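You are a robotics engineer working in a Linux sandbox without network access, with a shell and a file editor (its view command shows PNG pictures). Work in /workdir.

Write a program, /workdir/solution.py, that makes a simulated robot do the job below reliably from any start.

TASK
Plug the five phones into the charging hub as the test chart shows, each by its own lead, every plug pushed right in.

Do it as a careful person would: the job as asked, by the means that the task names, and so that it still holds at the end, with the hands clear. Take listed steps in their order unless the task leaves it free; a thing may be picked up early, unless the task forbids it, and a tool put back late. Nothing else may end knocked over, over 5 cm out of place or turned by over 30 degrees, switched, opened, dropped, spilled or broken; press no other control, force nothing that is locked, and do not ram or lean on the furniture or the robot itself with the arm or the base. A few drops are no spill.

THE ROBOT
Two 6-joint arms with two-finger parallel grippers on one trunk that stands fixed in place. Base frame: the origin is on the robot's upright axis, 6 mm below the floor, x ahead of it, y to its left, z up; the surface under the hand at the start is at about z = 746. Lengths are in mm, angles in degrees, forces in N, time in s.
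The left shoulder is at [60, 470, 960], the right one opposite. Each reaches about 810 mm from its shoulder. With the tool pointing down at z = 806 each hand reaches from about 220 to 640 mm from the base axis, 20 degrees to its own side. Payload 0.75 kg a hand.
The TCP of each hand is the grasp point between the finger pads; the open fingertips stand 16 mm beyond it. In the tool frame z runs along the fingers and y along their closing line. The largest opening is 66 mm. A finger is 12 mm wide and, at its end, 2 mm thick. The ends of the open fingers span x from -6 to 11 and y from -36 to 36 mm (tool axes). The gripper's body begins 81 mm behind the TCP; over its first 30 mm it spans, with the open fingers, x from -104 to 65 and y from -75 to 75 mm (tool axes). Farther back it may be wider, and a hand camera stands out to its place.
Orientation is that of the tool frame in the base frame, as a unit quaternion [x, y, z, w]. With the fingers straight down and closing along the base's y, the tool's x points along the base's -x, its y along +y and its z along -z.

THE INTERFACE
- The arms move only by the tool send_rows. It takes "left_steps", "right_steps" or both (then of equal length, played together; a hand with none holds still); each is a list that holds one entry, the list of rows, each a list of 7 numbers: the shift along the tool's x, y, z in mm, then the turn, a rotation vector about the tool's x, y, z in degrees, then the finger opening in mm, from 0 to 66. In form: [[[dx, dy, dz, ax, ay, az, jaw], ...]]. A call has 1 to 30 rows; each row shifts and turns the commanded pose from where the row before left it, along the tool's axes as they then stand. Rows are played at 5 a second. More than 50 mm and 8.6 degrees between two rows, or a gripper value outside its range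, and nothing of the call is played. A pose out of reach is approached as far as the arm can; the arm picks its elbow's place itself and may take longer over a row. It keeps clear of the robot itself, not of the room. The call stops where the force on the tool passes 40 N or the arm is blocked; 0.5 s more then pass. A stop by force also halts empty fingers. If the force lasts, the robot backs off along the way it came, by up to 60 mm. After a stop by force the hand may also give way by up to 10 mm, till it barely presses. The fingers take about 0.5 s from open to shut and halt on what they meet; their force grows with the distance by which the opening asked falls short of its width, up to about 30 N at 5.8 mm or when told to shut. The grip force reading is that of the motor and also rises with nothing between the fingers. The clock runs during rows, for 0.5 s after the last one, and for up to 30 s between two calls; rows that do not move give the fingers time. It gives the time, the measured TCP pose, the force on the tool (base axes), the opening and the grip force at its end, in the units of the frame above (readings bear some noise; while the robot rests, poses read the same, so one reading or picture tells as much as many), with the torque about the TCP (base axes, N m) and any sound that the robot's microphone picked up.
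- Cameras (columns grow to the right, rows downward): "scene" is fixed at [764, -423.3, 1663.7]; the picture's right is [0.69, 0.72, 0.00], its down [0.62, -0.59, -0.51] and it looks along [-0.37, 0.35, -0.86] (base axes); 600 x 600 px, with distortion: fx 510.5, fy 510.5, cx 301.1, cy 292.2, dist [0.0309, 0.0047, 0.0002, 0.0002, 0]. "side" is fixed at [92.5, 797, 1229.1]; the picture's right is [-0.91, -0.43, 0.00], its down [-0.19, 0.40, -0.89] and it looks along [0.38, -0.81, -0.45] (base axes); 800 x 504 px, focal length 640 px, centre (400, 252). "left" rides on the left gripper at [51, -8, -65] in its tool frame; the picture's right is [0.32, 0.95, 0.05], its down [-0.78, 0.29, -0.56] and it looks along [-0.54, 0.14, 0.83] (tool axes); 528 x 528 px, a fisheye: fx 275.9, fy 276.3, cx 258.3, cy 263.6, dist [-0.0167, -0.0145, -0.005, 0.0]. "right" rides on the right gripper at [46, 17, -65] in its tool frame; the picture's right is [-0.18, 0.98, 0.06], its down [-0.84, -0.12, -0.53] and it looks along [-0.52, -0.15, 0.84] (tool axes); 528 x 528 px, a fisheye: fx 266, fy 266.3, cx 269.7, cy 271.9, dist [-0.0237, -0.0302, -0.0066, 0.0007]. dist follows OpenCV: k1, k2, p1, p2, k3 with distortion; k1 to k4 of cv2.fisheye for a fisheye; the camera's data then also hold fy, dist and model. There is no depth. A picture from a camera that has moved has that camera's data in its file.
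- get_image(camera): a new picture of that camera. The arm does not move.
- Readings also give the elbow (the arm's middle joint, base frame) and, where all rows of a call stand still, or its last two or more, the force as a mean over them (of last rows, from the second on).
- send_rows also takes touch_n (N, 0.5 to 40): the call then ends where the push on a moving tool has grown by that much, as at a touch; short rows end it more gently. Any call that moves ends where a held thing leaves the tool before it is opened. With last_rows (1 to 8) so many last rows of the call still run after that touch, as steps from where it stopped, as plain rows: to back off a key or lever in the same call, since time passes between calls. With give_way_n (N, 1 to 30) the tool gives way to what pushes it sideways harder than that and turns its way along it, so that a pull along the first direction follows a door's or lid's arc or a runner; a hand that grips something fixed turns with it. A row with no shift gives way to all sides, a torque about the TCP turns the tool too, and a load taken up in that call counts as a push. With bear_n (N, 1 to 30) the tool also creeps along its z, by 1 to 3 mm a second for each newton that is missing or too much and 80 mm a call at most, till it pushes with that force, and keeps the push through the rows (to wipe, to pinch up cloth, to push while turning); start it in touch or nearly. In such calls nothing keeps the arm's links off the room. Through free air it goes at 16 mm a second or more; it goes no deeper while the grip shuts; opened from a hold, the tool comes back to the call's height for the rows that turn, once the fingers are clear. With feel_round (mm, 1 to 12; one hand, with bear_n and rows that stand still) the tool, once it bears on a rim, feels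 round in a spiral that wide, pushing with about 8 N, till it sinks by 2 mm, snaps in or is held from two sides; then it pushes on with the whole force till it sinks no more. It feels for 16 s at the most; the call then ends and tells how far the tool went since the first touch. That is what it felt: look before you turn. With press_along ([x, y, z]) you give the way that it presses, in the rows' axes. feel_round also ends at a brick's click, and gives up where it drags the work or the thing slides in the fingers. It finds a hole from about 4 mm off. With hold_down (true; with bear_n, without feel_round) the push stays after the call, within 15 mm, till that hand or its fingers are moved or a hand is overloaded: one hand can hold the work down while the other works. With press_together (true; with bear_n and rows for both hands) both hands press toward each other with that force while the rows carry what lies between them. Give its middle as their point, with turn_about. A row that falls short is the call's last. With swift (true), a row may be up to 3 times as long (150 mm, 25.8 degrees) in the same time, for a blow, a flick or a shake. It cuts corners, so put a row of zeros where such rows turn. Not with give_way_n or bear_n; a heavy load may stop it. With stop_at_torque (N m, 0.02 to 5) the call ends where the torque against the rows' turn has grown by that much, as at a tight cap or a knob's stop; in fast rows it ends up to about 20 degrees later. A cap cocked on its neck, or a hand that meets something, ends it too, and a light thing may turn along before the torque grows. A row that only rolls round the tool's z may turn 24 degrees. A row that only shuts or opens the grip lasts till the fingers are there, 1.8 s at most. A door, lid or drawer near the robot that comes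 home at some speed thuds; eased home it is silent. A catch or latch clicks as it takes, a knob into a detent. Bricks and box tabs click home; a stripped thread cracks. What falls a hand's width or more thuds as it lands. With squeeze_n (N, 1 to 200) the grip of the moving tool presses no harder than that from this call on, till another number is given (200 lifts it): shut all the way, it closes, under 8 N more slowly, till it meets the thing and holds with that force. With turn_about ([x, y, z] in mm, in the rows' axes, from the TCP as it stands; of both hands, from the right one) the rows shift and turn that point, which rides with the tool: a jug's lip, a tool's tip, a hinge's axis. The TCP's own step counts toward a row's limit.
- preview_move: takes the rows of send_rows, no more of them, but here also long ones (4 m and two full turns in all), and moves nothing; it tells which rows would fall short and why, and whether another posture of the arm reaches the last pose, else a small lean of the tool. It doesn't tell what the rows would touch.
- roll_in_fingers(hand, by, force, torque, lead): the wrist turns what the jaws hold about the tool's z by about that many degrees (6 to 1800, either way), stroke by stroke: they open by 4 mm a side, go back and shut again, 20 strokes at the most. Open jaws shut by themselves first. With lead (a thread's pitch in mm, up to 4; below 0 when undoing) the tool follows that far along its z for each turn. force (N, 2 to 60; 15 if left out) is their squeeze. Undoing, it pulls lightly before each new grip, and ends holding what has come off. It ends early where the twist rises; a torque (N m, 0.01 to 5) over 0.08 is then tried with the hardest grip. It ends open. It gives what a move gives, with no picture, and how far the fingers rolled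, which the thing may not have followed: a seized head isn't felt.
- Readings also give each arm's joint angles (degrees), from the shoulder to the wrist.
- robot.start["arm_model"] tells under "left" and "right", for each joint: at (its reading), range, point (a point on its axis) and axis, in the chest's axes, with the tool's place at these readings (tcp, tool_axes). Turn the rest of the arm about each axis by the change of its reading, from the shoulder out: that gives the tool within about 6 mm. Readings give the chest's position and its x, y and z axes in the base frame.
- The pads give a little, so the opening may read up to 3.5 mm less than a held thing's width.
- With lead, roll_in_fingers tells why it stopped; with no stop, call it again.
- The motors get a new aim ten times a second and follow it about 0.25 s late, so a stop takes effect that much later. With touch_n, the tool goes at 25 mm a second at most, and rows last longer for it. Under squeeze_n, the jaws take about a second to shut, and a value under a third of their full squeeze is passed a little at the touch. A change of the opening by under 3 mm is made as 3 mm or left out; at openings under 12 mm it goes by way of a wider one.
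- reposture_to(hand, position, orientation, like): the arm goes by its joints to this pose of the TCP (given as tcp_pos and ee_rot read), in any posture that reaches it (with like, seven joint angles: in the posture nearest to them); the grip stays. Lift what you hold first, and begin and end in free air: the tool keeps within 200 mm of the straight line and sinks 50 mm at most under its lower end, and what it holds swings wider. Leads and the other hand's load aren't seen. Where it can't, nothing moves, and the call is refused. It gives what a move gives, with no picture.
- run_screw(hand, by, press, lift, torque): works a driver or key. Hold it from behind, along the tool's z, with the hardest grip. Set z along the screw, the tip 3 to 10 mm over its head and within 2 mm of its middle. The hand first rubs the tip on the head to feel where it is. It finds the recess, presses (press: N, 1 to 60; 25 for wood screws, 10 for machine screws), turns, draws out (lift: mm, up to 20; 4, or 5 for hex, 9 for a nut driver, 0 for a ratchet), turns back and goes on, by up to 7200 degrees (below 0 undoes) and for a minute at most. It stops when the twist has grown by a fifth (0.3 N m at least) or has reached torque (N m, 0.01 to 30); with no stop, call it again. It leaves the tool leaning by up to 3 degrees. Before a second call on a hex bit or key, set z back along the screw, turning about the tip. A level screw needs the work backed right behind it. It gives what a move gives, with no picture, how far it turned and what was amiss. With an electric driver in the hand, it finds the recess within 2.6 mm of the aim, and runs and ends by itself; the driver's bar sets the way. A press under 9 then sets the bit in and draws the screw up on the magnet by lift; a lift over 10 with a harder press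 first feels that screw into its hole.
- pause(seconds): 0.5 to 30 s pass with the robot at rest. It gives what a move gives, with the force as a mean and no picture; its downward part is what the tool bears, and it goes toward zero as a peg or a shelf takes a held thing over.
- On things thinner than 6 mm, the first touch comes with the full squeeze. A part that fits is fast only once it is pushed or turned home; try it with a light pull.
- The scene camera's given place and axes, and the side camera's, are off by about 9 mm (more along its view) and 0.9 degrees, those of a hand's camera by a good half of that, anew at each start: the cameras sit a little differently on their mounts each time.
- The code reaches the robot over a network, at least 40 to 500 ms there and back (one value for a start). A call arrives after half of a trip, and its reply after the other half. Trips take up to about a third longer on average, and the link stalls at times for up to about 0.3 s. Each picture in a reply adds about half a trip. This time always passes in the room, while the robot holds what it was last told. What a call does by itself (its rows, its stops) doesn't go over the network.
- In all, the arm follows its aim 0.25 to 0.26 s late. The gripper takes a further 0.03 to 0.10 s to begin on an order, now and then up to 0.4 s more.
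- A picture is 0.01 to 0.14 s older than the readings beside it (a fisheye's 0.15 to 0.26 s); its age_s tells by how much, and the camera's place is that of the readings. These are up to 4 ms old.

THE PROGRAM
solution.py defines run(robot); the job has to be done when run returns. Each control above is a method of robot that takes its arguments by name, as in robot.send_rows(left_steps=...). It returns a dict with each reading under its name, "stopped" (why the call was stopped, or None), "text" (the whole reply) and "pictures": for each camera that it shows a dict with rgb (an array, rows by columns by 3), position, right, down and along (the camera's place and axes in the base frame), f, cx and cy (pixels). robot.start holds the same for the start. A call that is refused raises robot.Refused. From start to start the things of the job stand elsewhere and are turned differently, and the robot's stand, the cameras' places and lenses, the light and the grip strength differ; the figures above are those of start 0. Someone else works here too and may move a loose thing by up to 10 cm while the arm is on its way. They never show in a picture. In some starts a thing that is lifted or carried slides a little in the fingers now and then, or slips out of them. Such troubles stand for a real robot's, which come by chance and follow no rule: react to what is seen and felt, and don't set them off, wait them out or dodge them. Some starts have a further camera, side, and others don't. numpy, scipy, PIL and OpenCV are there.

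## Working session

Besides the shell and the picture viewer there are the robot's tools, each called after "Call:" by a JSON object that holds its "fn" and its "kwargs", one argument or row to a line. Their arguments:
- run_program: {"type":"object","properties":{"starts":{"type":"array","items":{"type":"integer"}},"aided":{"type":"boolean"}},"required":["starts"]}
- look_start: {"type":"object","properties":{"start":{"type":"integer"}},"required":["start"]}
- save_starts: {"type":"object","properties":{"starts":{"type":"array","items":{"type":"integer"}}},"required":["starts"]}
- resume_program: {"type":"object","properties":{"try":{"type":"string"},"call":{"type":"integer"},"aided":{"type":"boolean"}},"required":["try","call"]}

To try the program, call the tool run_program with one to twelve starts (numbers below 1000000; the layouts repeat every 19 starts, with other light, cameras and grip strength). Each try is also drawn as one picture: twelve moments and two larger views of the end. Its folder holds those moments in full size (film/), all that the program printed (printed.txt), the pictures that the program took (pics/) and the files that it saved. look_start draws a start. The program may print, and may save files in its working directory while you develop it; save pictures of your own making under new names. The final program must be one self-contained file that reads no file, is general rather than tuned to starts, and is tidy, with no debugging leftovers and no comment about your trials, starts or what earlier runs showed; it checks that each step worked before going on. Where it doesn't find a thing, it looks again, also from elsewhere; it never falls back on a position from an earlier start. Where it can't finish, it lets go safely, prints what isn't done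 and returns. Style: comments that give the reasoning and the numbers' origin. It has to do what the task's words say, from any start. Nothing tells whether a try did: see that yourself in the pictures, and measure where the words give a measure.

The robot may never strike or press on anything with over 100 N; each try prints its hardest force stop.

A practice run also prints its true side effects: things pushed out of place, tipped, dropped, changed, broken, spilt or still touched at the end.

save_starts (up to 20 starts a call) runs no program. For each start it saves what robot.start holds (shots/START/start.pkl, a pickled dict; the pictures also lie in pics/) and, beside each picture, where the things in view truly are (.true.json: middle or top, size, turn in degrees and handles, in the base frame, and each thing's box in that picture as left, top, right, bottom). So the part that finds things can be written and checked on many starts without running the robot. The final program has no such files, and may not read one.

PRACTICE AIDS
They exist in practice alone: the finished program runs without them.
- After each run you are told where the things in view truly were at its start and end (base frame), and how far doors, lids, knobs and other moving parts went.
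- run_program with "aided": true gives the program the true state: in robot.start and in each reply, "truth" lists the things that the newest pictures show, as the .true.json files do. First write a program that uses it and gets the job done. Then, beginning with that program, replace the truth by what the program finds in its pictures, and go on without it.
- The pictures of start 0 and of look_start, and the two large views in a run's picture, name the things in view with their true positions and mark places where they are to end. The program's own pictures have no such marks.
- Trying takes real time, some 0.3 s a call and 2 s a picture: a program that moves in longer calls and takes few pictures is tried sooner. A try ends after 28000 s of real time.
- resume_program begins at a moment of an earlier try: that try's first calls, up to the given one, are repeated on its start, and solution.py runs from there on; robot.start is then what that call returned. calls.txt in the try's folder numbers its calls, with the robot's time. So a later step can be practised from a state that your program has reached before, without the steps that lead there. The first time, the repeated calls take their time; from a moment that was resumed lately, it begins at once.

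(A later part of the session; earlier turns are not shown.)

```bash
cd /workdir && cat src/70_job.py
```

```text
# ---------------------------------------------------------------- the job

# How far in front of its port a held plug is measured: there its tip shows against something plain.
STANDOFF = {"wide": 22.0, "slim": 48.0}
# Where to try in turn after meeting the rim (across, up). A nose goes in from up to about 1 mm off.
RETRIES = [(0, 0), (0, 0.9), (0, -0.9), (1.2, 0), (-1.2, 0), (0, 2), (0, -2)]
# One round of wiggling for each newton of push: force ahead, left and up, and torque about the upright (N m).
WIGGLE = np.array([[1, 0.3 * y, 0.35 * z, 0, 0, 0.025 * z] for y, z in
                   [(1, 0), (1, 1), (0, 1), (-1, 1), (-1, 0), (-1, -1), (0, -1), (1, -1), (0, 0), (0, 0)]])


class Plug:
    """One end of a lead and the port it belongs in."""

    def __init__(self, colour, shape, port):
        self.colour, self.hue, self.shape, self.port = colour, HUES[colour], shape, port
        self.name = f"the {shape.kind} {colour} plug"
        self.mate = self.centre = self.shade = None
        self.yaw, self.gap, self.seated, self.dragged = 0.0, 0.0, False, False
        self.failures = self.rolls = 0

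    def seated_centre(self):
        return self.port.centre - self.port.axes[:, 0] * self.shape.length / 2

    def likeness(self, sighting):
        """How well a sighting suits this plug by outline, shade and place; below 0 it is something else."""
        gain = (sighting.fits[self.shape].overlap - 0.52) / 0.02
        gain -= (np.log(sighting.shade / self.shade) / (0.15 if self.hue == "white" else 0.35)) ** 2
        if self.centre is not None:
            gain -= min(np.linalg.norm(sighting.centre - self.centre) / (120 if self.dragged else 50), 3.0) ** 2
        return gain

    def seen_as(self, sighting):
        _, self.centre, self.yaw = sighting.fits[self.shape]
        self.dragged = False


def pair_up(plugs, sightings):
    """Which sighting is which plug, for those that have one."""
    gains = np.array([[max(plug.likeness(one), 0.0) for one in sightings] for plug in plugs])
    return {plugs[i]: sightings[j] for i, j in zip(*linear_sum_assignment(-gains)) if gains[i, j] > 0}


def strongest(sightings, count):
    """The places where most pictures agree on a plug, each with its best fits and its median shade."""
    places = []
    while sightings and len(places) < count:
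        groups = [[other for other in sightings if np.linalg.norm(other.centre - one.centre) < 10] for one in sightings]
        group = max(groups, key=lambda group: sum((one.overlap - 0.5) ** 3 for one in group))
        fits = {shape: max((one.fits[shape] for one in group), key=lambda fit: fit.overlap) for shape in group[0].fits}
        places.append(Sighting(fits, np.median([one.shade for one in group])))
        sightings = [one for one in sightings if one not in group]
    return [place for place in places if place.overlap > 0.64]


class Job(Workshop):
    def __init__(self, robot):
        super().__init__(robot)
        self.plugs, self.shapes = [], []
        self.taken = self.hold = None       # the plug in hand as it was picked up, and as it was last seen

    # -------- finding plugs

    def on_bench(self, point):
        return np.r_[point[:2], self.bench.z + LYING]

    def plan(self, view, centre, reach):
        seated = [plug.seated_centre() + (CORNERS * [50, 24, 14]) @ plug.port.axes.T for plug in self.plugs if plug.seated]
        return Plan(view, self.on_bench(centre), reach, self.station.solids() + seated)

    def look_down(self, target, yaw, distance):
        """From as steeply above as can be, and along `yaw` if possible, so that a plug hides nothing beside it."""
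        for farther, leans in ((0, (-10, 0)), (50, (-10, 0)), (0, (10, 20)), (50, (10, 20, 30, 40))):
            radial = [np.arctan2(*(target - arm.chain.points[1])[1::-1]) for arm in self.arms]
            view = self.look_at(target, distance + farther, 15, [yaw, yaw / 2, 0.0] + sorted(radial, key=abs), leans)
            if view:
                return view
        return None

    def sweep(self, first):
        """Pictures that between them cover the bench round the station, the nearest to `first` first."""
        spots = [self.station.at(x, side * y, LYING) for side in (1, -1) for x, y in
                 ((-110, 60), (-90, 200), (10, 210), (-50, 350), (80, 300), (190, 300), (60, 440), (200, 440), (120, 560))]
        for spot in sorted(spots, key=lambda spot: np.linalg.norm(spot - first)):
            view = abs(spot[1]) < 560 and self.look_down(spot, 0.0, 230)
            if view:
                yield self.plan(view, spot, 170)

    def take_stock(self):
        """Find all ten plugs while they lie free. Of two colourless ones the brighter is the white one."""
        white = np.mean([arm.lens.white[1] / arm.lens.wood[1] for arm in self.arms])
        for plug in self.plugs:
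            plug.shade = 1.05 * white * LEAD_COLOURS[plug.colour][1]
        plans = (self.plan(view, view.eye + 200 * view.axes[:, 2], 220) for view in self.bench.views[:2 * len(SURVEY)])
        further = self.sweep(self.station.at(200, 0, 0))
        sightings, found = {hue: [] for hue in HUES.values()}, {}
        while plans:
            for plan in plans:
                for hue, seen in sightings.items():
                    seen += plan.sightings(self.shapes, hue)
            found = {}
            for hue, seen in sightings.items():
                alike = [plug for plug in self.plugs if plug.hue == hue]
                found |= pair_up(alike, strongest(seen, len(alike)))
            plans = list(itertools.islice(further, len(found) < len(self.plugs)))
        for plug, sighting in found.items():
            print('stock', plug.name, sighting.centre, round(sighting.overlap, 2), round(float(sighting.shade / plug.shade), 2))  #DBG
            plug.seen_as(sighting)
            plug.shade = sighting.shade

    def spot(self, plug, plan):
        """Note where this picture shows the plug and those like it; False if it does not show this one."""
        sightings = plan.sightings(self.shapes, plug.hue)
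        found = pair_up([other for other in self.plugs if other.hue == plug.hue and not other.seated], sightings)
        print('spot', plug in found, [(*(round(f.overlap, 2) for f in o.fits.values()), round(float(o.shade / plug.shade), 2), *o.centre[:2].round().tolist(), round(np.degrees(o.fits[plug.shape].yaw))) for o in sightings])  #DBG
        for other, sighting in found.items():
            if other is plug or sighting.overlap > 0.7:
                other.seen_as(sighting)
        return plug in found

    def find(self, plug):
        """A fresh picture from right above the plug, wherever it lies now."""
        further = self.sweep(plug.port.centre if plug.centre is None else plug.centre)
        while True:
            for turned in (0.0, 0.0, 0.6) if plug.centre is not None else ():
                target, roughly = plug.centre, plug.dragged
                view = self.look_down(target, *((0.0, 230) if roughly else (plug.yaw + turned, 165)))
                plan = view and self.plan(view, target, 180)
                if not (plan and self.spot(plug, plan)):
                    break
                if np.linalg.norm(plug.centre - target) < 30 and not roughly:
                    return plan
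            if not any(self.spot(plug, plan) for plan in further):
                raise Trouble(f"{plug.name} was not found")

    # -------- planning

    def grasp(self, arm, shape, centre, yaw, lean, twist=0, roll=0):
        """Tool pose that takes a lying plug by its sides with the fingertips on the bench, and the hold it gives.

        Angles in degrees. Closing, the fingers turn the plug through a small `twist` or `roll`.
        """
        R = tool_axes(yaw + np.radians(twist), np.radians(lean), np.radians(roll))
        tips = (FINGER[:4] + [0, shape.width / 2 + 3, 0])
        tips = np.r_[tips, tips * [1, -1, 1]] @ R.T
        p = np.r_[centre[:2] - tips.mean(0)[:2], centre[2] - LYING - tips[:, 2].min()]
        middle = (centre + (shape.height / 2 - LYING) * UP - p) @ R * [1, 0, 1]
        return p, R, Hold(arm, shape, middle, tool_axes(np.pi * (abs(twist) > 90), np.radians(lean)).T)

    def room_at_port(self, hold, port):
        """The arm's room for pushing the plug in as it is held; below 0 if that cannot be done."""
        poses = [hold.at_port(port, [x, 0, 0]) for x in (-STANDOFF[port.kind], hold.shape.nose + 4)]
        fingertip = ((FINGER[:4] - hold.centre) @ hold.axes)[:, 0].max()
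        lean = np.degrees(np.arctan2(hold.axes[2, 0], -hold.axes[0, 0]))
        if not 8 < lean < 48 or fingertip > hold.shape.length / 2 - 2 or self.clearance(*poses[0], 30) < 2:
            return -90.0
        return min(hold.arm.chain.room(*pose) for pose in poses)

    def merit(self, p, R, hold, lean, twist, roll):
        """How good a grasp is; below 0 if the arm does not reach or the hand would touch the station."""
        gap = min(self.clearance(p + height * UP, R, hold.shape.width + 12) for height in (0, 30))
        room = -90.0 if gap < 2 else min(hold.arm.chain.room(p + height * UP, R) for height in (0, 40))
        skew = abs((twist + 90) % 180 - 90)
        return -1.0 if room < 1.5 else 50 + min(room, 8) + min(gap, 8) - 0.2 * abs(lean - 31) - 0.6 * (skew + abs(roll))

    def direct_grasp(self, plug):
        """The best grasp after which the same hand can push the plug in; None if there is none."""
        options = []
        for arm, lean in itertools.product(self.arms, (31, 25, 37, 19, 13)):
            room = self.room_at_port(self.grasp(arm, plug.shape, plug.centre, plug.yaw, lean)[2], plug.port)
            for twist in (0, 10, -10, 20, -20) if room > 5 else ():
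                grasp = self.grasp(arm, plug.shape, plug.centre, plug.yaw, lean, twist)
                merit = self.merit(*grasp, lean, twist, 0)
                if merit > 0:
                    options.append((merit + min(room, 12), grasp))
        return max(options, key=lambda option: option[0], default=(0, None))[1]

    def resting_places(self, plug, hold, roll=0):
        """Where this hand can lay the plug so that a direct grasp follows, the handiest first.

        Gives the plug's middle and yaw there and the tool's pose, which may be rolled about the plug (degrees).
        """
        bend = plug.centre - 200 * heading(plug.yaw)[:, 0]     # the cable will trail toward about here
        options = []
        for x, y, yaw in itertools.product(range(270, 600, 30), range(-450, 430, 30), np.radians(range(-75, 76, 25))):
            centre = self.on_bench([x, y])
            local = self.station.local(centre)
            in_front = abs(local[1]) < 170 and local[0] > -85      # seated plugs stand out 45 mm from the hub
            taut = plug.mate.seated and np.linalg.norm(centre - plug.mate.port.centre) > 330
            if not in_front and not taut and self.station.clearance(centre[None]) > 55:
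                trail = np.arctan2(*(centre - bend)[1::-1])
                effort = (np.linalg.norm(centre - plug.centre) + 0.7 * np.linalg.norm(centre - plug.port.centre)
                          + 40 * abs(wrap(yaw - trail)) + 25 * yaw ** 2 + max(0, 310 - x))
                options.append((effort, centre, yaw))
        takers = [(arm, lean) for arm in self.arms for lean in (31, 19)
                  if self.room_at_port(self.grasp(arm, plug.shape, plug.centre, 0.0, lean)[2], plug.port) > 5]
        for _, centre, yaw in sorted(options, key=lambda option: option[0]):
            # Rolled, the lower finger needs room to open.
            p, R = hold.tool_pose(centre + UP * (8 if roll else 1), heading(yaw) @ turn([np.radians(roll), 0, 0]))
            # The stiff cable may turn the plug once it is let go, so the next grasp needs some leeway.
            if self.clearance(p, R, 30) > 4 and hold.arm.chain.room(p, R) > 3 and any(
                    all(self.merit(*self.grasp(arm, plug.shape, centre, yaw + turned, lean), 31, 0, 0) > 63
                        for turned in (-0.35, 0.35)) for arm, lean in takers):
                yield centre, yaw, p, R

    def fetching_grasp(self, plug):
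        """The best of all grasps that can bring the plug to a resting place."""
        options = []
        for arm, lean, twist, flip, roll in itertools.product(
                self.arms, (45, 40, 30, 20, 10, 0, -10, -20, -30), (0, 13, -13, 26, -26), (0, 180), (0, 12, -12, 24, -24)):
            grasp = self.grasp(arm, plug.shape, plug.centre, plug.yaw, lean, twist + flip, roll)
            options.append((self.merit(*grasp, lean, twist, roll) - flip / 60, grasp))
        for merit, grasp in sorted(options, key=lambda option: -option[0])[:8]:
            if merit > 0 and next(self.resting_places(plug, grasp[2]), None):
                return grasp
        raise Trouble(f"{plug.name} lies out of reach")

    # -------- handling

    @staticmethod
    def finger_gaps(plug, plan):
        """How far to the plug's left and right a fingertip may come down without enclosing a neighbour."""
        axes, gaps = heading(plug.yaw), []
        for outward in (axes[:, 1], -axes[:, 1]):
            points = plane_grid(plug.centre + (plug.shape.width / 2 + 9) * outward, outward, axes[:, 0], 6, 7, 1.0)
            bare = cv2.remap(plan.maps["wood"] + 1 - plan.known, plan.cells(points).astype(np.float32), None, cv2.INTER_LINEAR)
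            free = 3 + np.r_[bare.mean(0)[1:] < 0.75, True].argmax()
            gaps.append(np.clip(free / 2 - 1, 3.0, 6.0))
        return gaps

    def take(self, plug, grasp, left=5.0, right=5.0):
        """Grip the plug; True if it is held by its edges, as it should be, False if it lay on its side."""
        p, R, hold = grasp
        arm, shape, axes = hold.arm, plug.shape, heading(plug.yaw)
        p = p + axes[:, 1] * (left - right) / 2
        opening = shape.width + left + right + 18 * abs(R[:, 1] @ axes[:, 0])
        arm.grip(opening, rows=1)
        aim = p.copy()
        for _ in range(3):
            arm.move(aim + 11 * UP, R, step=6)
            miss = (arm.p - p) @ axes[:, :2]
            print('   above', (arm.p - p) @ axes)  #DBG
            if abs(miss[0]) < 2.5 and abs(miss[1]) < 0.4 * min(left, right):
                break
            aim -= 0.6 * axes[:, :2] @ miss
            arm.move(aim + 22 * UP, R, step=10)
        for _ in range(3):
            aim[2] -= 1.0
            arm.move(aim, R, step=4)
            if arm.p[2] < p[2] + 1.0:
                break
        arm.grip(0, rows=5)
        print('   shut', (arm.p - p) @ axes, arm.width, round(shape.width, 1))  #DBG
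        flat, on_side = (-2.4 < arm.width - size < 0.2 for size in (shape.width, shape.height))     # the pads give 1 mm
        if not (flat or on_side):
            if abs(arm.width + 1 - plug.mate.shape.width) < 1 and not plug.mate.seated:
                plug.centre, plug.mate.centre = plug.mate.centre, plug.centre       # it is the other end
            arm.grip(max(opening, arm.width + 4))
            arm.move(p + 35 * UP, R, step=12)
            raise Trouble(f"{plug.name} was not gripped cleanly")
        hold.centre += (p - arm.p) @ R * [1, 0, 1]
        self.taken = self.hold = hold
        return flat

    def pick(self, plug, grasp, plan):
        p, R, hold = grasp
        left, right = self.finger_gaps(plug, plan)
        # The fingers come down shut and open only just above the plug, so that no arching cable gets between them.
        self.travel(hold.arm, p + heading(plug.yaw) @ [0, (left - right) / 2, 24], R, height=80, jaw=1)
        below = self.plan(hold.arm.look(), plug.centre, 0)
        middle = np.s_[Plan.HALF + 2:-Plan.HALF - 2, Plan.HALF + 2:-Plan.HALF - 2]
        print('pick', hold.arm.side, 'gaps', left, right, 'hue', np.array([below.maps[plug.hue][middle].mean(), below.known[middle].mean()]), 'z', R[:, 2] @ heading(plug.yaw), 'q', np.degrees(hold.arm.q).round())  #DBG
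        if below.maps["wood"][middle].mean() > 0.7:
            raise Trouble(f"{plug.name} has been moved")
        flat = self.take(plug, grasp, left, right)
        hold.arm.move(p + 35 * UP, R, step=12)
        return flat

    def carry(self, plug, p, R, height):
        """Round the front of the rack and the hub, so that the trailing cable is not laid over them."""
        arm, station, mate = self.hold.arm, self.station, plug.mate
        (_, hub), (_, rack) = station.boxes()
        here, there = station.local(arm.p), station.local(p)
        posts = [(x, side * y) for side in (1, -1) for x, y in ((5, rack[1] + 30), (-70, hub[1] + 10))]
        by = [station.at(x, y, 0) for x, y in sorted(posts, key=lambda post: post[1] * np.sign(there[1] - here[1]))
              if min(here[1], there[1]) < y < max(here[1], there[1])
              and x < here[0] + (there[0] - here[0]) * (y - here[1]) / (there[1] - here[1])]
        if not mate.seated and mate.centre is not None:
            behind = mate.centre - self.on_bench(p)
            mate.centre = self.on_bench(p) + behind * min(1.0, 400 / np.linalg.norm(behind))       # the cable's reach
            mate.dragged = True
        self.travel(arm, p, R, height, by, step=22)
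        if arm.width < 4:
            raise Trouble(f"{plug.name} slipped out of the fingers")

    def let_go(self):
        arm, self.hold = self.hold.arm, None
        arm.relax()
        arm.grip(max(arm.width + 11, 18))
        arm.move(arm.p + 15 * UP - 25 * arm.R[:, 2], arm.R, step=12)

    def put_down(self, plug):
        """On bare wood. A plug held by its faces is tilted well past its tipping point, so that it falls flat."""
        hold, arm = self.taken, self.hold.arm
        rolls = [0]
        if arm.width < plug.shape.height + 1:
            plug.rolls += 1             # the cable's twist may roll it back; then the other way is due
            rolls = np.array([48, 40, -48, -40]) * (-1) ** plug.rolls
        for roll in rolls:
            places = list(itertools.islice(self.resting_places(plug, hold, roll), 40))
            if places:
                break
        else:
            raise Trouble(f"there is no place to lay {plug.name} down")
        self.carry(plug, places[0][2] + 60 * UP, places[0][3], 70)
        view = arm.look()
        maps = hue_maps(blur(view.rgb.astype(np.float32), 0.7), view.lens)
        bare = np.where(view.unblocked(), maps["wood"] + 0.7 * maps[plug.hue], np.float32(0.8))
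        bare = [view.sample(bare, plane_grid(centre, *heading(yaw).T[:2], 30, 24, 1.0)).mean() for centre, yaw, *_ in places]
        centre, yaw, p, R = places[np.argmax(np.array(bare) - 0.001 * np.arange(len(places)))]
        print('NOTE put down', plug.name, centre, round(np.degrees(yaw)), roll, round(float(max(bare)), 2))  #DBG
        self.carry(plug, p + 12 * UP, R, 0)
        arm.move(p, R, step=6)
        plug.centre, plug.yaw = centre, yaw
        self.let_go()

    def tip_in(self, port):
        arm = self.hold.arm
        return (arm.p + arm.R @ self.hold.tip - port.centre) @ port.axes

    def line_up(self, port, across):
        """Bring the tip into the port's mouth. The joints stick, so a miss is mended by a fresh run-up."""
        hold, aim = self.hold, np.array(across, float)
        for allowed in (0.6, 0.7, 0.8, 1.0, np.inf):
            hold.arm.move(*hold.at_port(port, [-12, *aim]), step=5)
            hold.arm.move(*hold.at_port(port, [-2, *aim]), step=2.5)
            miss = self.tip_in(port)[1:] - across
            print('   lined', self.tip_in(port))  #DBG
            if np.abs(miss).max() < allowed:
                return
            aim -= 0.5 * miss

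    def bear(self, port, tip, loads, lead):
        """With the tip at this place, exert loads given in the port's axes; gives where the tip has got to."""
        hold = self.hold
        hold.arm.press(*hold.at_port(port, tip), hold.tip, (loads.reshape(-1, 3) @ port.axes.T).reshape(-1, 6), lead)
        print('   push', round(loads[0, 0]), self.tip_in(port), hold.arm.force @ port.axes, hold.arm.width)  #DBG
        return self.tip_in(port)

    def push(self, port, across):
        """Push ever harder along the port's axis, till the plug has snapped in and goes no farther.

        The arm's friction leaves side forces of some newtons that cannot be felt but jam the nose; wiggling
        takes them through zero.
        """
        arm, home = self.hold.arm, self.hold.shape.nose
        lead, snaps = arm.order - arm.q, arm.snaps
        tip = self.bear(port, [2.5, *across], 0 * WIGGLE[-2:], lead)
        depths = [tip[0]]
        for force in (3, 6, 9, 12, 15, 18, 21, 24, 27, 30):
            snapped = arm.snaps > snaps
            # Against the rim, the tip gives less than a millimetre from 3 to 12 N; a harder push would buckle there.
            on_rim = force > 12 and not snapped and depths[-1] - depths[1] < 0.14 * force
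            if on_rim or tip[0] > home + 4 or np.linalg.norm(tip[1:] - across) > 4:
                break
            loads = force * WIGGLE[0 if force > 6 and not snapped else -2:]
            tip = self.bear(port, tip if tip[0] > 1.7 else [2.5, *across], loads, lead)
            depths.append(tip[0])
            if snapped and depths[-1] - depths[-2] < 0.5:
                break

    def withdraw(self, port):
        """Straight back out, pulling harder if the nose sticks."""
        arm = self.hold.arm
        arm.relax()
        for force in (4, 8, 12, 17, 23):
            if self.tip_in(port)[0] > 3 and arm.width > 4:
                self.bear(port, self.tip_in(port), -force * WIGGLE[-2:], arm.at_ease() - arm.q)
        arm.move(*self.hold.at_port(port, [-STANDOFF[port.kind], *np.clip(self.tip_in(port)[1:], -3, 3)]), step=4)

    def seat(self, plug, across):
        """Push, and let go if the plug was heard to snap in; else draw back."""
        arm, snaps = self.hold.arm, self.hold.arm.snaps
        try:
            self.push(plug.port, across)
        finally:
            plug.seated = arm.snaps > snaps
        if plug.seated:
            self.let_go()
        else:
            print('NOTE missed', plug.name, across, self.tip_in(plug.port))  #DBG
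            self.withdraw(plug.port)
        return plug.seated

    def insert(self, plug):
        port, arm = plug.port, self.hold.arm
        for across in RETRIES:
            measured, clarity = self.hold.measured(arm.look(), plug.hue)
            if clarity > CLEAR:
                self.hold = measured
            elif plug.failures < 2:
                raise Trouble(f"{plug.name} cannot be made out between the fingers")
            slid = np.linalg.norm(self.hold.centre - self.taken.centre) > 6
            if slid or abs(arm.width + 1 - plug.shape.width) > 1.5 or self.room_at_port(self.hold, port) < 1.5:
                raise Trouble(f"{plug.name} has shifted in the fingers")
            self.line_up(port, across)
            if self.seat(plug, across):
                return
        port.doubtful = True
        raise Trouble(f"{plug.name} does not go into {port.name}")

    def push_again(self, plug, gap):
        """Grip a plug that stands partly out of its port, and push it home."""
        port = plug.port
        plug.centre = plug.seated_centre() + port.axes @ [-gap, 0, LYING - plug.shape.height / 2]
        plug.yaw = port.yaw
        grasp = self.direct_grasp(plug)
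        if not grasp:
            raise Trouble(f"{plug.name} cannot be gripped at {port.name}")
        self.travel(grasp[2].arm, grasp[0] + 24 * UP, grasp[1], height=110, jaw=1)
        self.take(plug, grasp)
        if not self.seat(plug, self.tip_in(port)[1:]):
            self.insert(plug)

    def connect(self, plug):
        """Pick the plug up and push it in; if no hand can do both, first lay it where and how one can."""
        port, gap, plug.gap = plug.port, plug.gap, 0.0
        if gap:
            return self.push_again(plug, gap)
        if port.doubtful:
            port.doubtful = False
            self.remap_port(port, [])
        for _ in range(5):
            plan = self.find(plug)
            direct = self.direct_grasp(plug)
            if self.pick(plug, direct or self.fetching_grasp(plug), plan) and direct:
                height = port.centre[2] - self.bench.z + 50
                self.carry(plug, *self.hold.at_port(port, [-STANDOFF[port.kind], 0, 0]), height)
                return self.insert(plug)
            self.put_down(plug)
        raise Trouble(f"{plug.name} does not stay where it can be taken")

    def recover(self, plug):
        """After a mishap: lay down what is still held, and lift the hands."""
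        if self.hold:
            arm = self.hold.arm
            plug.centre = self.on_bench(arm.p + arm.R @ self.hold.centre)
            plug.yaw = np.arctan2(*(arm.R @ self.hold.axes)[1::-1, 0])
            plug.dragged = arm.width < 4
            try:
                if not (plug.seated or plug.dragged):
                    if np.linalg.norm(self.tip_in(plug.port)) < 12:
                        self.withdraw(plug.port)
                    self.put_down(plug)
            finally:
                if self.hold:
                    self.let_go()
        for arm in self.arms:
            if arm.p[2] < self.bench.z + 40:
                arm.move(arm.p + 35 * UP, arm.R, step=12)

    def check(self, plug):
        """Look whether a plug is still right in, for a cable that was caught since may have drawn it out."""
        port, gaps = plug.port, []
        for swing, lean in ((0, 0), (-35, 10), (35, 10), (0, 25)):
            yaws = port.yaw + np.radians(swing + np.array([0, 10, -10]))
            view = self.look_at(plug.seated_centre(), 125, 22, yaws, (lean, lean + 10, lean + 20))
            if view:
                home = Hold(None, plug.shape, (plug.seated_centre() - view.tcp) @ view.tool, view.tool.T @ port.axes)
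                seen, clarity = home.measured(view, plug.hue, in_port=True)
                # A picture fixes the sight line well and the distance poorly; the port's height settles that.
                line = view.tcp + view.tool @ seen.centre - view.eye
                middle = view.eye + line * (port.centre[2] - view.eye[2]) / line[2]
                print('gap', plug.name, (plug.seated_centre() - middle) @ port.axes)  #DBG
                if clarity > CLEAR:
                    gaps.append((plug.seated_centre() - middle) @ port.axes[:, 0])
                    if gaps[-1] < 1.0:          # as near to flush as a picture can tell
                        return
        if len(gaps) > 1:
            plug.seated, plug.gap = False, np.median(gaps)
        else:
            view = self.view_port(port, 0)
            plug.seated = not view or port.sight(view, [3, 3])[1] < PLAIN
            plug.centre, plug.dragged = self.on_bench(port.centre - 120 * port.axes[:, 0]), True
        plug.failures += not plug.seated
        print('NOTE check', plug.name, plug.seated, gaps)  #DBG

    # -------- the whole

    def prepare(self):
        self.calibrate()
        self.find_station()
        self.map_ports()
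        self.shapes = [Shape(self.station.hub[0]), Shape(self.station.phones[0])]
        for colour, *ports in self.read_wiring():
            wide, slim = (Plug(colour, shape, port) for shape, port in zip(self.shapes, ports))
            wide.mate, slim.mate = slim, wide
            self.plugs += [wide, slim]
        self.take_stock()

    def urgency(self, plug):
        """Lead by lead, as a half-plugged one arches over its neighbours, and from the middle outward."""
        if plug.centre is None:
            return -100 - 40 * plug.failures
        side, mate = np.sign(self.station.local(plug.centre)[1]), plug.mate
        wide = plug if plug.shape.kind == "wide" else mate
        # Carried across its own other end, a plug twists the cable, which then rolls or rears up.
        across_mate = not mate.seated and mate.centre is not None and side * (
            (plug.centre - mate.centre) @ (heading(plug.yaw) + heading(mate.yaw))[:, 1]) > 0
        # A phone's cable would hang in the way to a hub port right below it.
        in_the_way = plug is not wide and any(
            abs((other.port.centre - plug.port.centre) @ plug.port.axes[:, 1]) < 20
            for other in self.plugs[::2] if not other.seated)
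        return (10 * mate.seated - side * self.station.local(wide.port.centre)[1] / 50
                - 15 * (across_mate or in_the_way) - 40 * (plug.failures // 2))

    def open_ends(self):
        return [plug for plug in self.plugs if not plug.seated and plug.failures < 6]

    def work(self):
        while self.open_ends():
            plug = max(self.open_ends(), key=self.urgency)
            snapshot(self); print('=====', plug.name)  #DBG
            for step in (self.connect, self.recover, self.recover):
                try:
                    step(plug)
                    break
                except Trouble as trouble:
                    print(f"Trying again: {trouble}.")
            plug.failures += not plug.seated
            if not self.open_ends():
                snapshot(self); print('===== check')  #DBG
                for plug in sorted(self.plugs, key=lambda plug: plug.port.centre[1]):
                    if plug.seated:
                        self.check(plug)


def run(robot):
    job = Job(robot)
    try:
        job.prepare()
        job.work()
    except Trouble as trouble:
        print(f"Stopping: {trouble}.")
    for arm in job.arms:
        try:
            job.park(arm)
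        except Trouble as trouble:
            print(f"Not parked: {trouble}.")
    left = [plug.name for plug in job.plugs if not plug.seated]
    if left or not job.plugs:
        print("Not plugged in: " + (", ".join(left) or "any lead") + ".")
    else:
        print("All five phones are plugged in as the chart shows.")
```

```bash
cd /workdir && cat src/20_view.py src/60_looking.py
```

```text
# ---------------------------------------------------------------- pictures and self-calibration

def picture_pose(picture):
    axes = np.array([picture["right"], picture["down"], picture["along"]], float).T
    return np.array(picture["position"], float), Rotation.from_matrix(axes).as_matrix()


class Lens:
    """A hand camera's fisheye."""

    FIELD = 1.02        # radians off the axis that the round picture still covers

    def __init__(self, picture):
        self.given = np.array([picture["f"], picture.get("fy", picture["f"]), picture["cx"], picture["cy"]], float)
        self.k = np.array(picture["dist"], float)
        self.size = picture["rgb"].shape[1::-1]
        self.angles = np.linspace(0, 1.3, 1300)
        self.radii = self.bend(self.angles)
        self.wood = self.white = None       # how this camera shows the bench and white things
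        self.correct(np.zeros(3))
        columns, rows = np.meshgrid(np.arange(self.size[0]), np.arange(self.size[1]))
        self.pixels = np.stack([columns, rows], -1).astype(np.float32)
        inside = (np.linalg.norm(self.pixels - self.c, axis=-1) < 0.505 * self.size[0])
        self.inside = inside & (self.rays(self.pixels)[..., 2] > np.cos(self.FIELD))

    def correct(self, errors):
        self.f, self.c = self.given[:2] * (1 + errors[0]), self.given[2:] + errors[1:]

    def bend(self, angle):
        a2, k = angle * angle, self.k
        return angle * (1 + a2 * (k[0] + a2 * (k[1] + a2 * (k[2] + a2 * k[3]))))

    def project(self, points):
        across = np.hypot(points[..., 0], points[..., 1]) + 1e-9
        angle = np.arctan2(across, points[..., 2])
        radius = np.where(angle < 1.3, self.bend(angle), 3.0)       # far off the picture where the model ends
        return points[..., :2] * (radius / across)[..., None] * self.f + self.c

    def rays(self, pixels):
        flat = (pixels - self.c) / self.f
        radius = np.hypot(flat[..., 0], flat[..., 1]) + 1e-12
        angle = np.interp(radius, self.radii, self.angles)
        return np.concatenate([flat * (np.sin(angle) / radius)[..., None], np.cos(angle)[..., None]], -1)


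def chroma(rgb):
    """Colour without brightness: logs of red over green and blue over green."""
    logs = np.log(rgb + 12.0)
    return np.stack([logs[..., 0] - logs[..., 1], logs[..., 2] - logs[..., 1]], -1)


class View:
    """A picture from a hand, with the joint angles at which it was taken."""

    def __init__(self, arm, picture):
        self.chain, self.lens, self.side = arm.chain, arm.lens, arm.side
        self.rgb, self.width = np.asarray(picture["rgb"]), arm.width
        # The picture's pose has more digits than the joint readings.
        eye, axes = picture_pose(picture)
        tool = axes @ self.chain.given_mount[1].T
        q = self.chain.solve(eye - tool @ self.chain.given_mount[0], tool, arm.q)
        self.q = arm.q if q is None else q
        self.slack = np.zeros(6)        # what calibration leaves over at this posture, per joint
        self.place()

    def place(self):
        self.tcp, self.tool = self.chain.true_pose(self.q + self.slack)
        shift, axes = self.chain.mount()
        self.eye, self.axes = self.tcp + self.tool @ shift, self.tool @ axes

    def project(self, points):
        return self.lens.project((points - self.eye) @ self.axes)

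    def rays(self, pixels):
        return self.lens.rays(pixels) @ self.axes.T

    def on_level(self, pixels, z):
        rays = self.rays(pixels)
        return self.eye + rays * ((z - self.eye[2]) / np.minimum(rays[..., 2:], -0.02))

    def sample(self, image, points):
        return cv2.remap(image, self.project(points).astype(np.float32), None, cv2.INTER_LINEAR)

    def unblocked(self, margin=4):
        """Mask of the pixels that show the room and not the hand's own fingers."""
        mask = self.lens.inside.astype(np.uint8)
        eye, axes = self.chain.mount()
        shares = np.linspace(0, 1, 12)[:, None, None]
        for sense in (1, -1):
            corners = ((FINGER + [0, self.width / 2, 0]) * [1, sense, 1] - eye) @ axes
            flat = corners[:, :2] / np.maximum(corners[:, 2:], 1.0)
            hull = cv2.convexHull(flat.astype(np.float32))[:, 0]
            hull = unit(np.c_[hull, np.ones(len(hull))])
            outline = (hull + shares * (np.roll(hull, -1, 0) - hull)).transpose(1, 0, 2).reshape(-1, 3)
            cv2.fillPoly(mask, [self.lens.project(outline).round().astype(np.int32)], 0)
        return cv2.erode(mask, np.ones((2 * margin + 1,) * 2))

    def shows(self, point, margin=4):
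        return bool(self.sample(self.unblocked(margin), point[None, None])[0, 0])

    def bare_wood(self):
        """Mask of the pixels that have the bench's colour."""
        rgb = blur(self.rgb.astype(np.float32), 1.5)
        tint, level = chroma(self.lens.wood), self.lens.wood[1]
        off = (chroma(rgb) - tint) / [0.16, 0.12 + 0.25 * abs(tint[1])]
        mask = ((off ** 2).sum(-1) < 1) & (rgb[..., 1] > 0.4 * level) & self.lens.inside
        mask = cv2.morphologyEx(mask.astype(np.uint8), cv2.MORPH_CLOSE, np.ones((2, 2)))
        return cv2.erode(mask, np.ones((7, 7)))


class Bench:
    """Calibrates both arms and cameras on the grain of the bench top.

    A speck seen from two places must come out at one spot of one level plane. Thousands of such matches fix
    the joints' zeros, the cameras' mounts and the bench's height, which takes the readings' errors from
    several degrees down to about a pixel.
    """

    SLACK = np.radians([0.03, 0.03, 0.04, 0.05, 0.05, 0.06])        # scatter of single postures about the fit

    def __init__(self, arms):
        self.chains = [arm.chain for arm in arms]
        self.z = self.first_z = 742.0       # the task's figure, good to about a centimetre; fitted below
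        self.views, self.matches = [], {}

    def learn_wood(self, views):
        """The bench's colour for one camera: the median of what lies on the strip below the hands."""
        found = []
        for view in views:
            spots = view.on_level(view.lens.pixels[::4, ::4], self.z)
            rgb = view.rgb[::4, ::4].astype(np.float32)
            near = np.linalg.norm(spots - view.eye, axis=-1) < 1.4 * (view.eye[2] - self.z)
            found.append(rgb[near & (spots[..., 0] > 260) & view.lens.inside[::4, ::4] & (rgb[..., 0] > 60)])
        found = np.concatenate(found)
        views[0].lens.wood = np.median(found / (found[:, 1:2] + 1), 0) * np.median(found[:, 1] + 1)

    @staticmethod
    def learn_white(views):
        """White for one camera: its palest pixels short of glare, which are paper, labels and numbers."""
        rgb = np.concatenate([view.rgb[::2, ::2].reshape(-1, 3) for view in views])
        rgb = rgb[rgb.max(1) < 250]
        views[0].lens.white = np.median(rgb[rgb.min(1) >= np.percentile(rgb.min(1), 99.7)], 0)

    def add(self, view):
        view.wood = view.bare_wood()
        self.views.append(view)

    def footprint(self, view):
        """Which cells of a 12 mm grid over the bench this view shows as bare wood, and not too obliquely."""
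        x, y = np.meshgrid(np.arange(200, 800, 12.0), np.arange(-620, 620, 12.0))
        spots = np.stack([x, y, np.full_like(x, self.z)], -1)
        steep = np.linalg.norm(spots - view.eye, axis=-1) < 2.2 * (view.eye[2] - self.z)
        return ((view.sample(view.wood, spots) > 0) & steep).ravel().astype(np.float32)

    def match(self, a, b, coarse):
        """Lay view b over view a by way of the bench plane and find what shift is left at the specks."""
        if a.eye[2] < b.eye[2]:
            a, b = b, a                 # work at the resolution of the farther view
        shrink, half, reach = (2, 12, 20) if coarse else (1, 11, 4)
        knots = a.lens.pixels[::4, ::4] + 1.5
        spots = a.on_level(knots, self.z)
        steep = np.ones(knots.shape[:2], bool)
        for view in (a, b):
            steep &= np.linalg.norm(spots - view.eye, axis=-1) < 2.6 * (view.eye[2] - self.z)
        warp = cv2.resize(b.project(spots).astype(np.float32), a.lens.size)
        steep = cv2.resize(steep.astype(np.uint8), a.lens.size)
        closer = (a.eye[2] - self.z) / (b.eye[2] - self.z)
        greys = [np.log(view.rgb[..., :2].sum(-1, dtype=np.float32) + 10) for view in (a, b)]
        greys[1] = cv2.remap(blur(greys[1], 0.4 * closer), warp, None, cv2.INTER_CUBIC)
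        masks = [a.wood * steep, cv2.remap(b.wood, warp, None, cv2.INTER_NEAREST) * steep]
        grain = []
        for k in (0, 1):
            grey, masks[k] = (cv2.resize(image.astype(np.float32), None, fx=1 / shrink, fy=1 / shrink,
                                         interpolation=cv2.INTER_AREA) for image in (greys[k], masks[k]))
            grain.append((masked_blur(grey, masks[k], 0.9) - masked_blur(grey, masks[k], 3.5)) * masks[k])
        usable = (cv2.blur(masks[0] * masks[1], (2 * half + 1,) * 2) > 0.85).astype(np.uint8)
        specks = cv2.goodFeaturesToTrack(grain[0], 50, 0.005, 12 if coarse else 16, mask=usable, blockSize=9)
        if specks is None:
            return
        edge = half + reach
        first, second = (np.pad(image, edge) for image in grain)
        pairs = []
        for x, y in specks[:, 0].astype(int):
            patch = first[y + reach:y + reach + 2 * half + 1, x + reach:x + reach + 2 * half + 1]
            best = peak(cv2.matchTemplate(second[y:y + 2 * edge + 1, x:x + 2 * edge + 1], patch, cv2.TM_CCOEFF_NORMED))
            if best and best[1] > 0.55 and best[2] > 0.03:
                pairs.append([x, y, x + best[0][1] - reach, y + best[0][0] - reach])
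        if len(pairs) < 8:
            return
        pairs = (np.array(pairs) + 0.5) * shrink - 0.5
        here, there = a.on_level(pairs[:, :2], self.z), a.on_level(pairs[:, 2:], self.z)
        _, agree = cv2.findHomography(here[:, :2], there[:, :2], cv2.RANSAC, 0.8 * shrink)
        if agree is not None and agree.sum() >= max(8, 0.4 * len(pairs)):
            agree = agree.ravel() > 0
            self.matches.pop((b, a), None)
            self.matches[a, b] = pairs[agree, :2], b.project(there[agree])

    def link(self, views, partners, coarse=False):
        """Match each of the views with those it overlaps most; the other hand's count double, to tie the arms."""
        cover = np.array([self.footprint(view) for view in self.views])
        done = set()
        for view in views:
            shared = cover @ cover[self.views.index(view)]
            for k, other in enumerate(self.views):
                heights = sorted((view.eye[2] - self.z, other.eye[2] - self.z))
                fresh = other is not view and (other, view) not in done and shared[k] > 12
                shared[k] *= fresh * (heights[0] / heights[1]) ** 2 * (1 if other.side == view.side else 2)
            for k in np.argsort(-shared)[:partners]:
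                if shared[k] > 0:
                    done.add((view, self.views[k]))
                    self.match(view, self.views[k], coarse)

    def spot_slopes(self, view, pixels):
        """Where pixels meet the bench, and how that moves with the camera's place, turn and lens."""
        spots = view.on_level(np.stack([pixels, pixels + [0.01, 0], pixels + [0, 0.01]]), self.z)
        arm = spots[0] - view.eye
        slide = np.zeros((len(pixels), 2, 3))
        slide[:, 0, 0] = slide[:, 1, 1] = 1
        slide[:, :, 2] = -arm[:, :2] / arm[:, 2:]
        per_pixel = (spots[1:, :, :2] - spots[0, :, :2]).transpose(1, 2, 0) / 0.01
        zoom = -per_pixel @ (pixels - view.lens.c)[..., None]
        return spots[0, :, :2], np.concatenate([slide, cross(arm[:, None], slide), zoom, -per_pixel], 2)

    def camera_slopes(self, view):
        """How a view's place, turn and lens move with its arm's errors."""
        slopes = np.zeros((9, len(ERROR_SPREAD)))
        slopes[:6, ZEROS] = view.chain.jacobian(view.q + view.chain.errors[ZEROS], view.eye)
        slopes[:6, FLEX] = slopes[:6, ZEROS] * view.chain.weight(view.q)
        slopes[:3, MOUNT_SHIFT] = slopes[3:6, MOUNT_TURN] = view.tool
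        slopes[:3, BASE_SHIFT] = slopes[6:, LENS] = np.eye(3)
        slopes[:3, BASE_TILT] = cross(np.eye(3)[:2], view.eye - view.chain.points[1]).T
        slopes[3:5, BASE_TILT] = np.eye(2)
        return slopes

    def adjust(self, tolerances):
        """Gauss-Newton on all matches; each tolerance (pixels) is one round's scale for discounting bad ones."""
        size, count = len(ERROR_SPREAD), len(self.views)
        shared = 2 * size + 1
        slot = {view: np.arange(9 * k, 9 * k + 9) for k, view in enumerate(self.views)}
        for tolerance in tolerances:
            H, g, misses = np.zeros((9 * count, 9 * count)), np.zeros(9 * count), []
            for (a, b), (in_a, in_b) in self.matches.items():
                (here, Ja), (there, Jb) = self.spot_slopes(a, in_a), self.spot_slopes(b, in_b)
                miss = here - there
                Ja[:, :, 2] -= miss / (a.eye[2] - self.z)       # a miss is an angle: shrinking the scene is no gain
                pixel = np.linalg.norm(Ja[:, :, 7:], axis=(1, 2)) / np.sqrt(2)
                misses.append(np.linalg.norm(miss, axis=1) / pixel)
                weight = 1 / (1 + (misses[-1] / tolerance) ** 2) / (max(tolerance, 0.35) * pixel) ** 2
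                J = np.concatenate([Ja, -Jb], 2)
                weighted, index = (J * weight[:, None, None]).reshape(-1, 18), np.r_[slot[a], slot[b]]
                H[np.ix_(index, index)] += weighted.T @ J.reshape(-1, 18)
                g[index] += weighted.T @ miss.ravel()
            G = np.zeros((9 * count, shared + 6 * count))
            for k, view in enumerate(self.views):
                first, slopes = self.chains.index(view.chain) * size, self.camera_slopes(view)
                G[slot[view], first:first + size] = slopes
                G[slot[view], shared + 6 * k:shared + 6 * k + 6] = slopes[:, ZEROS]
                G[9 * k + 2, shared - 1] = -1
            slack = np.concatenate([view.slack for view in self.views])
            x = np.r_[self.chains[0].errors, self.chains[1].errors, self.z - self.first_z, slack]
            prior = 1 / np.r_[ERROR_SPREAD ** 2, ERROR_SPREAD ** 2, 15.0 ** 2, np.tile(self.SLACK, count) ** 2 + slack ** 2 / 9]
            H, g = G.T @ H @ G + np.diag(prior), G.T @ g + prior * x
            x -= np.linalg.solve(H, g)
            self.chains[0].errors, self.chains[1].errors = x[:size], x[size:2 * size]
            self.z = self.first_z + x[shared - 1]
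            for view, own in zip(self.views, x[shared:].reshape(-1, 6)):
                view.slack = own
                view.lens.correct(view.chain.errors[LENS])
                view.place()
        return np.median(np.concatenate(misses)) if misses else np.inf

    def calibrate(self):
        """From errors of some degrees: neighbouring views first, as they differ least, then all, then finely."""
        for chain in self.chains:
            own = [view for view in self.views if view.chain is chain]
            for a, b in zip(own, own[1:]):
                self.match(a, b, coarse=True)
        self.adjust([30, 10, 3, 1])
        self.link(self.views, 3, coarse=True)
        self.adjust([30, 10, 3, 1, 0.6])
        self.matches = {}
        self.link(self.views, 4)
        return self.adjust([2, 0.6, 0.3, 0.3])


# ---------------------------------------------------------------- moving about and looking

# The hand's outermost parts in the tool frame, from the task's figures: fingertips, rails, brackets, camera.
HAND = np.array([[x, sense * y, z] for sense in (1, -1) for x, y, z in
                 [(-104, 25, -81), (65, 35, -81), (30, 75, -81), (-30, 75, -81), (55, 25, -62)]], float)

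# Calibration postures of the left hand (x, y, height over the bench, yaw, lean, roll); the right one mirrors
# them. They turn every joint widely, yet stay high above the near half of the bench, where nothing tall stands.
SURVEY = [(340, 200, 240, 0, 0, 0), (360, 300, 230, 0, -10, 0), (380, 430, 210, -20, -10, -10),
          (480, 470, 190, -40, 0, 0), (520, 480, 180, -10, 12, 10), (500, 370, 170, 20, 15, 0),
          (470, 310, 170, 45, -5, -10), (420, 330, 150, 30, -20, 10), (400, 400, 120, 0, -25, -15),
          (370, 260, 130, -30, -10, 15), (360, 150, 150, -50, 0, 0), (370, 60, 170, -20, -10, 0),
          (380, 20, 200, 0, 10, 0), (440, 130, 200, 0, 10, 0)]


class Workshop:
    """Both arms and what is known of the place. Only one hand is out at a time; the other waits aloft."""

    def __init__(self, robot):
        self.arms = [Arm(robot, "left"), Arm(robot, "right")]
        self.bench = Bench(self.arms)
        self.station = None

    def clearance(self, p, R, jaw):
        """Least distance of the fingers from the station, and of the rest of the hand from station and bench."""
        finger = FINGER[:8] + [0, jaw / 2, 0]
        finger = np.concatenate([finger[:4] + share * (finger[4:] - finger[:4]) for share in (0, 0.33, 0.67, 1)])
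        fingers, body = p + np.r_[finger, finger * [1, -1, 1]] @ R.T, p + HAND @ R.T
        return min(self.station.clearance(np.r_[fingers, body]), body[:, 2].min() - self.bench.z - 8)

    def park(self, arm):
        home = np.array([330, arm.sign * 430, self.bench.z + 290])
        if np.linalg.norm(arm.p - home) > 30:
            above = np.r_[arm.p[:2], max(arm.p[2], self.bench.z + 120)]
            arm.follow(arm.path([above, home - 10 * UP, home], tool_axes(0, 0), step=40))

    def travel(self, arm, p, R, height=0.0, by=(), step=30.0, jaw=None):
        """Rise, cross (by way of the points `by`) and descend, as low as keeps the hand clear of the station."""
        for other in self.arms:
            if other is not arm:
                self.park(other)
        if jaw is not None:
            arm.jaw = float(jaw)
        jaw = arm.jaw or arm.width
        wanted = min(12.0, self.clearance(p, R, jaw) - 4, self.clearance(arm.p, arm.R, jaw) - 4)
        for lift in (0, 25, 50, 80, 120):
            top = max(arm.p[2], p[2], self.bench.z + height) + lift
            path = arm.path([np.r_[point[:2], top] for point in (arm.p, *by, p)] + [p], R, step)
            if all(self.clearance(*arm.chain.true_pose(q), jaw) > wanted for q in path):
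                return arm.follow(path)
        raise Trouble(f"the {arm.side} hand has no clear way to {np.round(p)}")

    def look_at(self, target, distance, slant, yaws, leans, arms=None):
        """Picture of a point from the first pose within reach; None if there is none.

        The point is to lie `distance` from the camera and `slant` degrees ahead of the fingers' direction:
        at 30 it shows between the fingertips, below that in the free half of the picture.
        """
        nearest = sorted(arms or self.arms, key=lambda arm: np.linalg.norm(arm.chain.points[1] - target))
        for lean, yaw, arm in itertools.product(leans, yaws, nearest):
            eye, R = arm.chain.mount()[0], tool_axes(yaw, np.radians(lean))
            ray = unit(np.array([-np.sin(np.radians(slant)), -eye[1] / 130, np.cos(np.radians(slant))]))
            p = target - R @ (eye + distance * ray)
            if arm.chain.room(p, R) > 3 and self.clearance(p, R, JAW_OPEN) > 10 and p[2] > self.bench.z + 40:
                self.travel(arm, p, R, height=100)
                if arm.jaw < JAW_OPEN:
                    arm.grip(JAW_OPEN)
                return arm.look()
        return None

    def calibrate(self):
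        for arm in self.arms:
            arm.regain()
            self.park(arm)
        for arm in self.arms:
            views = []
            for x, y, height, yaw, lean, roll in SURVEY:
                arm.move([x, arm.sign * y, self.bench.z + height],
                         tool_axes(*np.radians([arm.sign * yaw, lean, arm.sign * roll])))
                views.append(arm.look())
            self.park(arm)
            self.bench.learn_wood(views)
            self.bench.learn_white(views)
            for view in views:
                self.bench.add(view)
        if not any(self.bench.calibrate() < 0.3 for _ in range(3)):
            raise Trouble("the hand cameras could not be calibrated on the bench")

    def find_station(self):
        """From the calibration views; failing that, from a further row of views along the bench."""
        views = list(self.bench.views)
        for y in (60, 180, 300, None):
            try:
                self.station = Station(views, self.bench.z)
                return
            except Trouble:
                if y is None:
                    raise
            for arm in self.arms:
                arm.move([430, arm.sign * y, self.bench.z + 240], tool_axes(0, 0))
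                views.append(arm.look())
                self.park(arm)

    def add_views(self, views):
        """Tie further views into the calibration, which also gives each its own exact pose."""
        views = [view for view in views if view]
        for view in views:
            self.bench.add(view)
        self.bench.link(views, 4)
        self.bench.adjust([2, 0.6, 0.3])
        return views

    def view_port(self, port, swing, distance=140, arms=None):
        yaws = port.yaw + np.radians(swing + np.array([0, 10, -10]))
        return self.look_at(port.centre, distance, 33, yaws, (15, 22, 30), arms)

    def map_ports(self):
        """Each hand looks at the three phones and three hub ports on its side; then at any still unsure."""
        station, views = self.station, []
        for arm, order in zip(self.arms, (1, -1)):
            for k, port in enumerate(station.phones[::order][:3] + station.hub[::order][2::-1]):
                views.append(self.view_port(port, -arm.sign * (20 if k % 2 == 0 else 0), arms=[arm]))
        views = self.add_views(views)
        for reach in ([12, 8], [12, 8], [4, 3]):
            for port in station.hub + station.phones:
                port.triangulate(views, reach)
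            station.settle()
        for port in station.hub + station.phones:
            if len(port.sightings) < 3:
                self.remap_port(port, views)
        for arm in self.arms:
            self.bench.learn_white([view for view in self.bench.views if view.side == arm.side])

    def remap_port(self, port, views):
        for swing, distance in ((18, 140), (-18, 140), (0, 130), (30, 160), (-30, 160)):
            views += self.add_views([self.view_port(port, swing, distance)])
            if port.triangulate(views, [12, 8]):
                self.station.settle()
                if port.triangulate(views, [4, 3]):
                    return
        raise Trouble(f"{port.name} was not found")

    def read_wiring(self):
        """(lead colour, hub port, phone port) for each line of the chart, once two pictures of it agree."""
        station, readings = self.station, {}
        phones = read_phone_colours(station)
        if phones is None:
            raise Trouble("the phones' colours could not be told apart")
        for y in (0, -75, 60, -35, -125, 110, -175, 160):
            view = self.look_at(station.at(290, y, 170), 380, 55, station.yaw + np.radians([0, 10, -10, 20, -20]), (25, 30))
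            reading = view and read_chart(view, station.chart)
            if reading:
                readings[view], icon = reading
                for earlier, lines in readings.items():
                    if lines == readings[view] and np.linalg.norm(earlier.eye - view.eye) > 40:
                        station.chart = locate_chart(earlier, view, icon, station.chart)
                        print('chart', station.local(station.chart.icon), np.degrees([station.chart.yaw, station.yaw]), station.origin)  #DBG
                        return [(lead, port, station.phones[phones.index(phone)])
                                for (lead, phone), port in zip(lines, station.hub)]
        raise Trouble("the chart could not be read")
```

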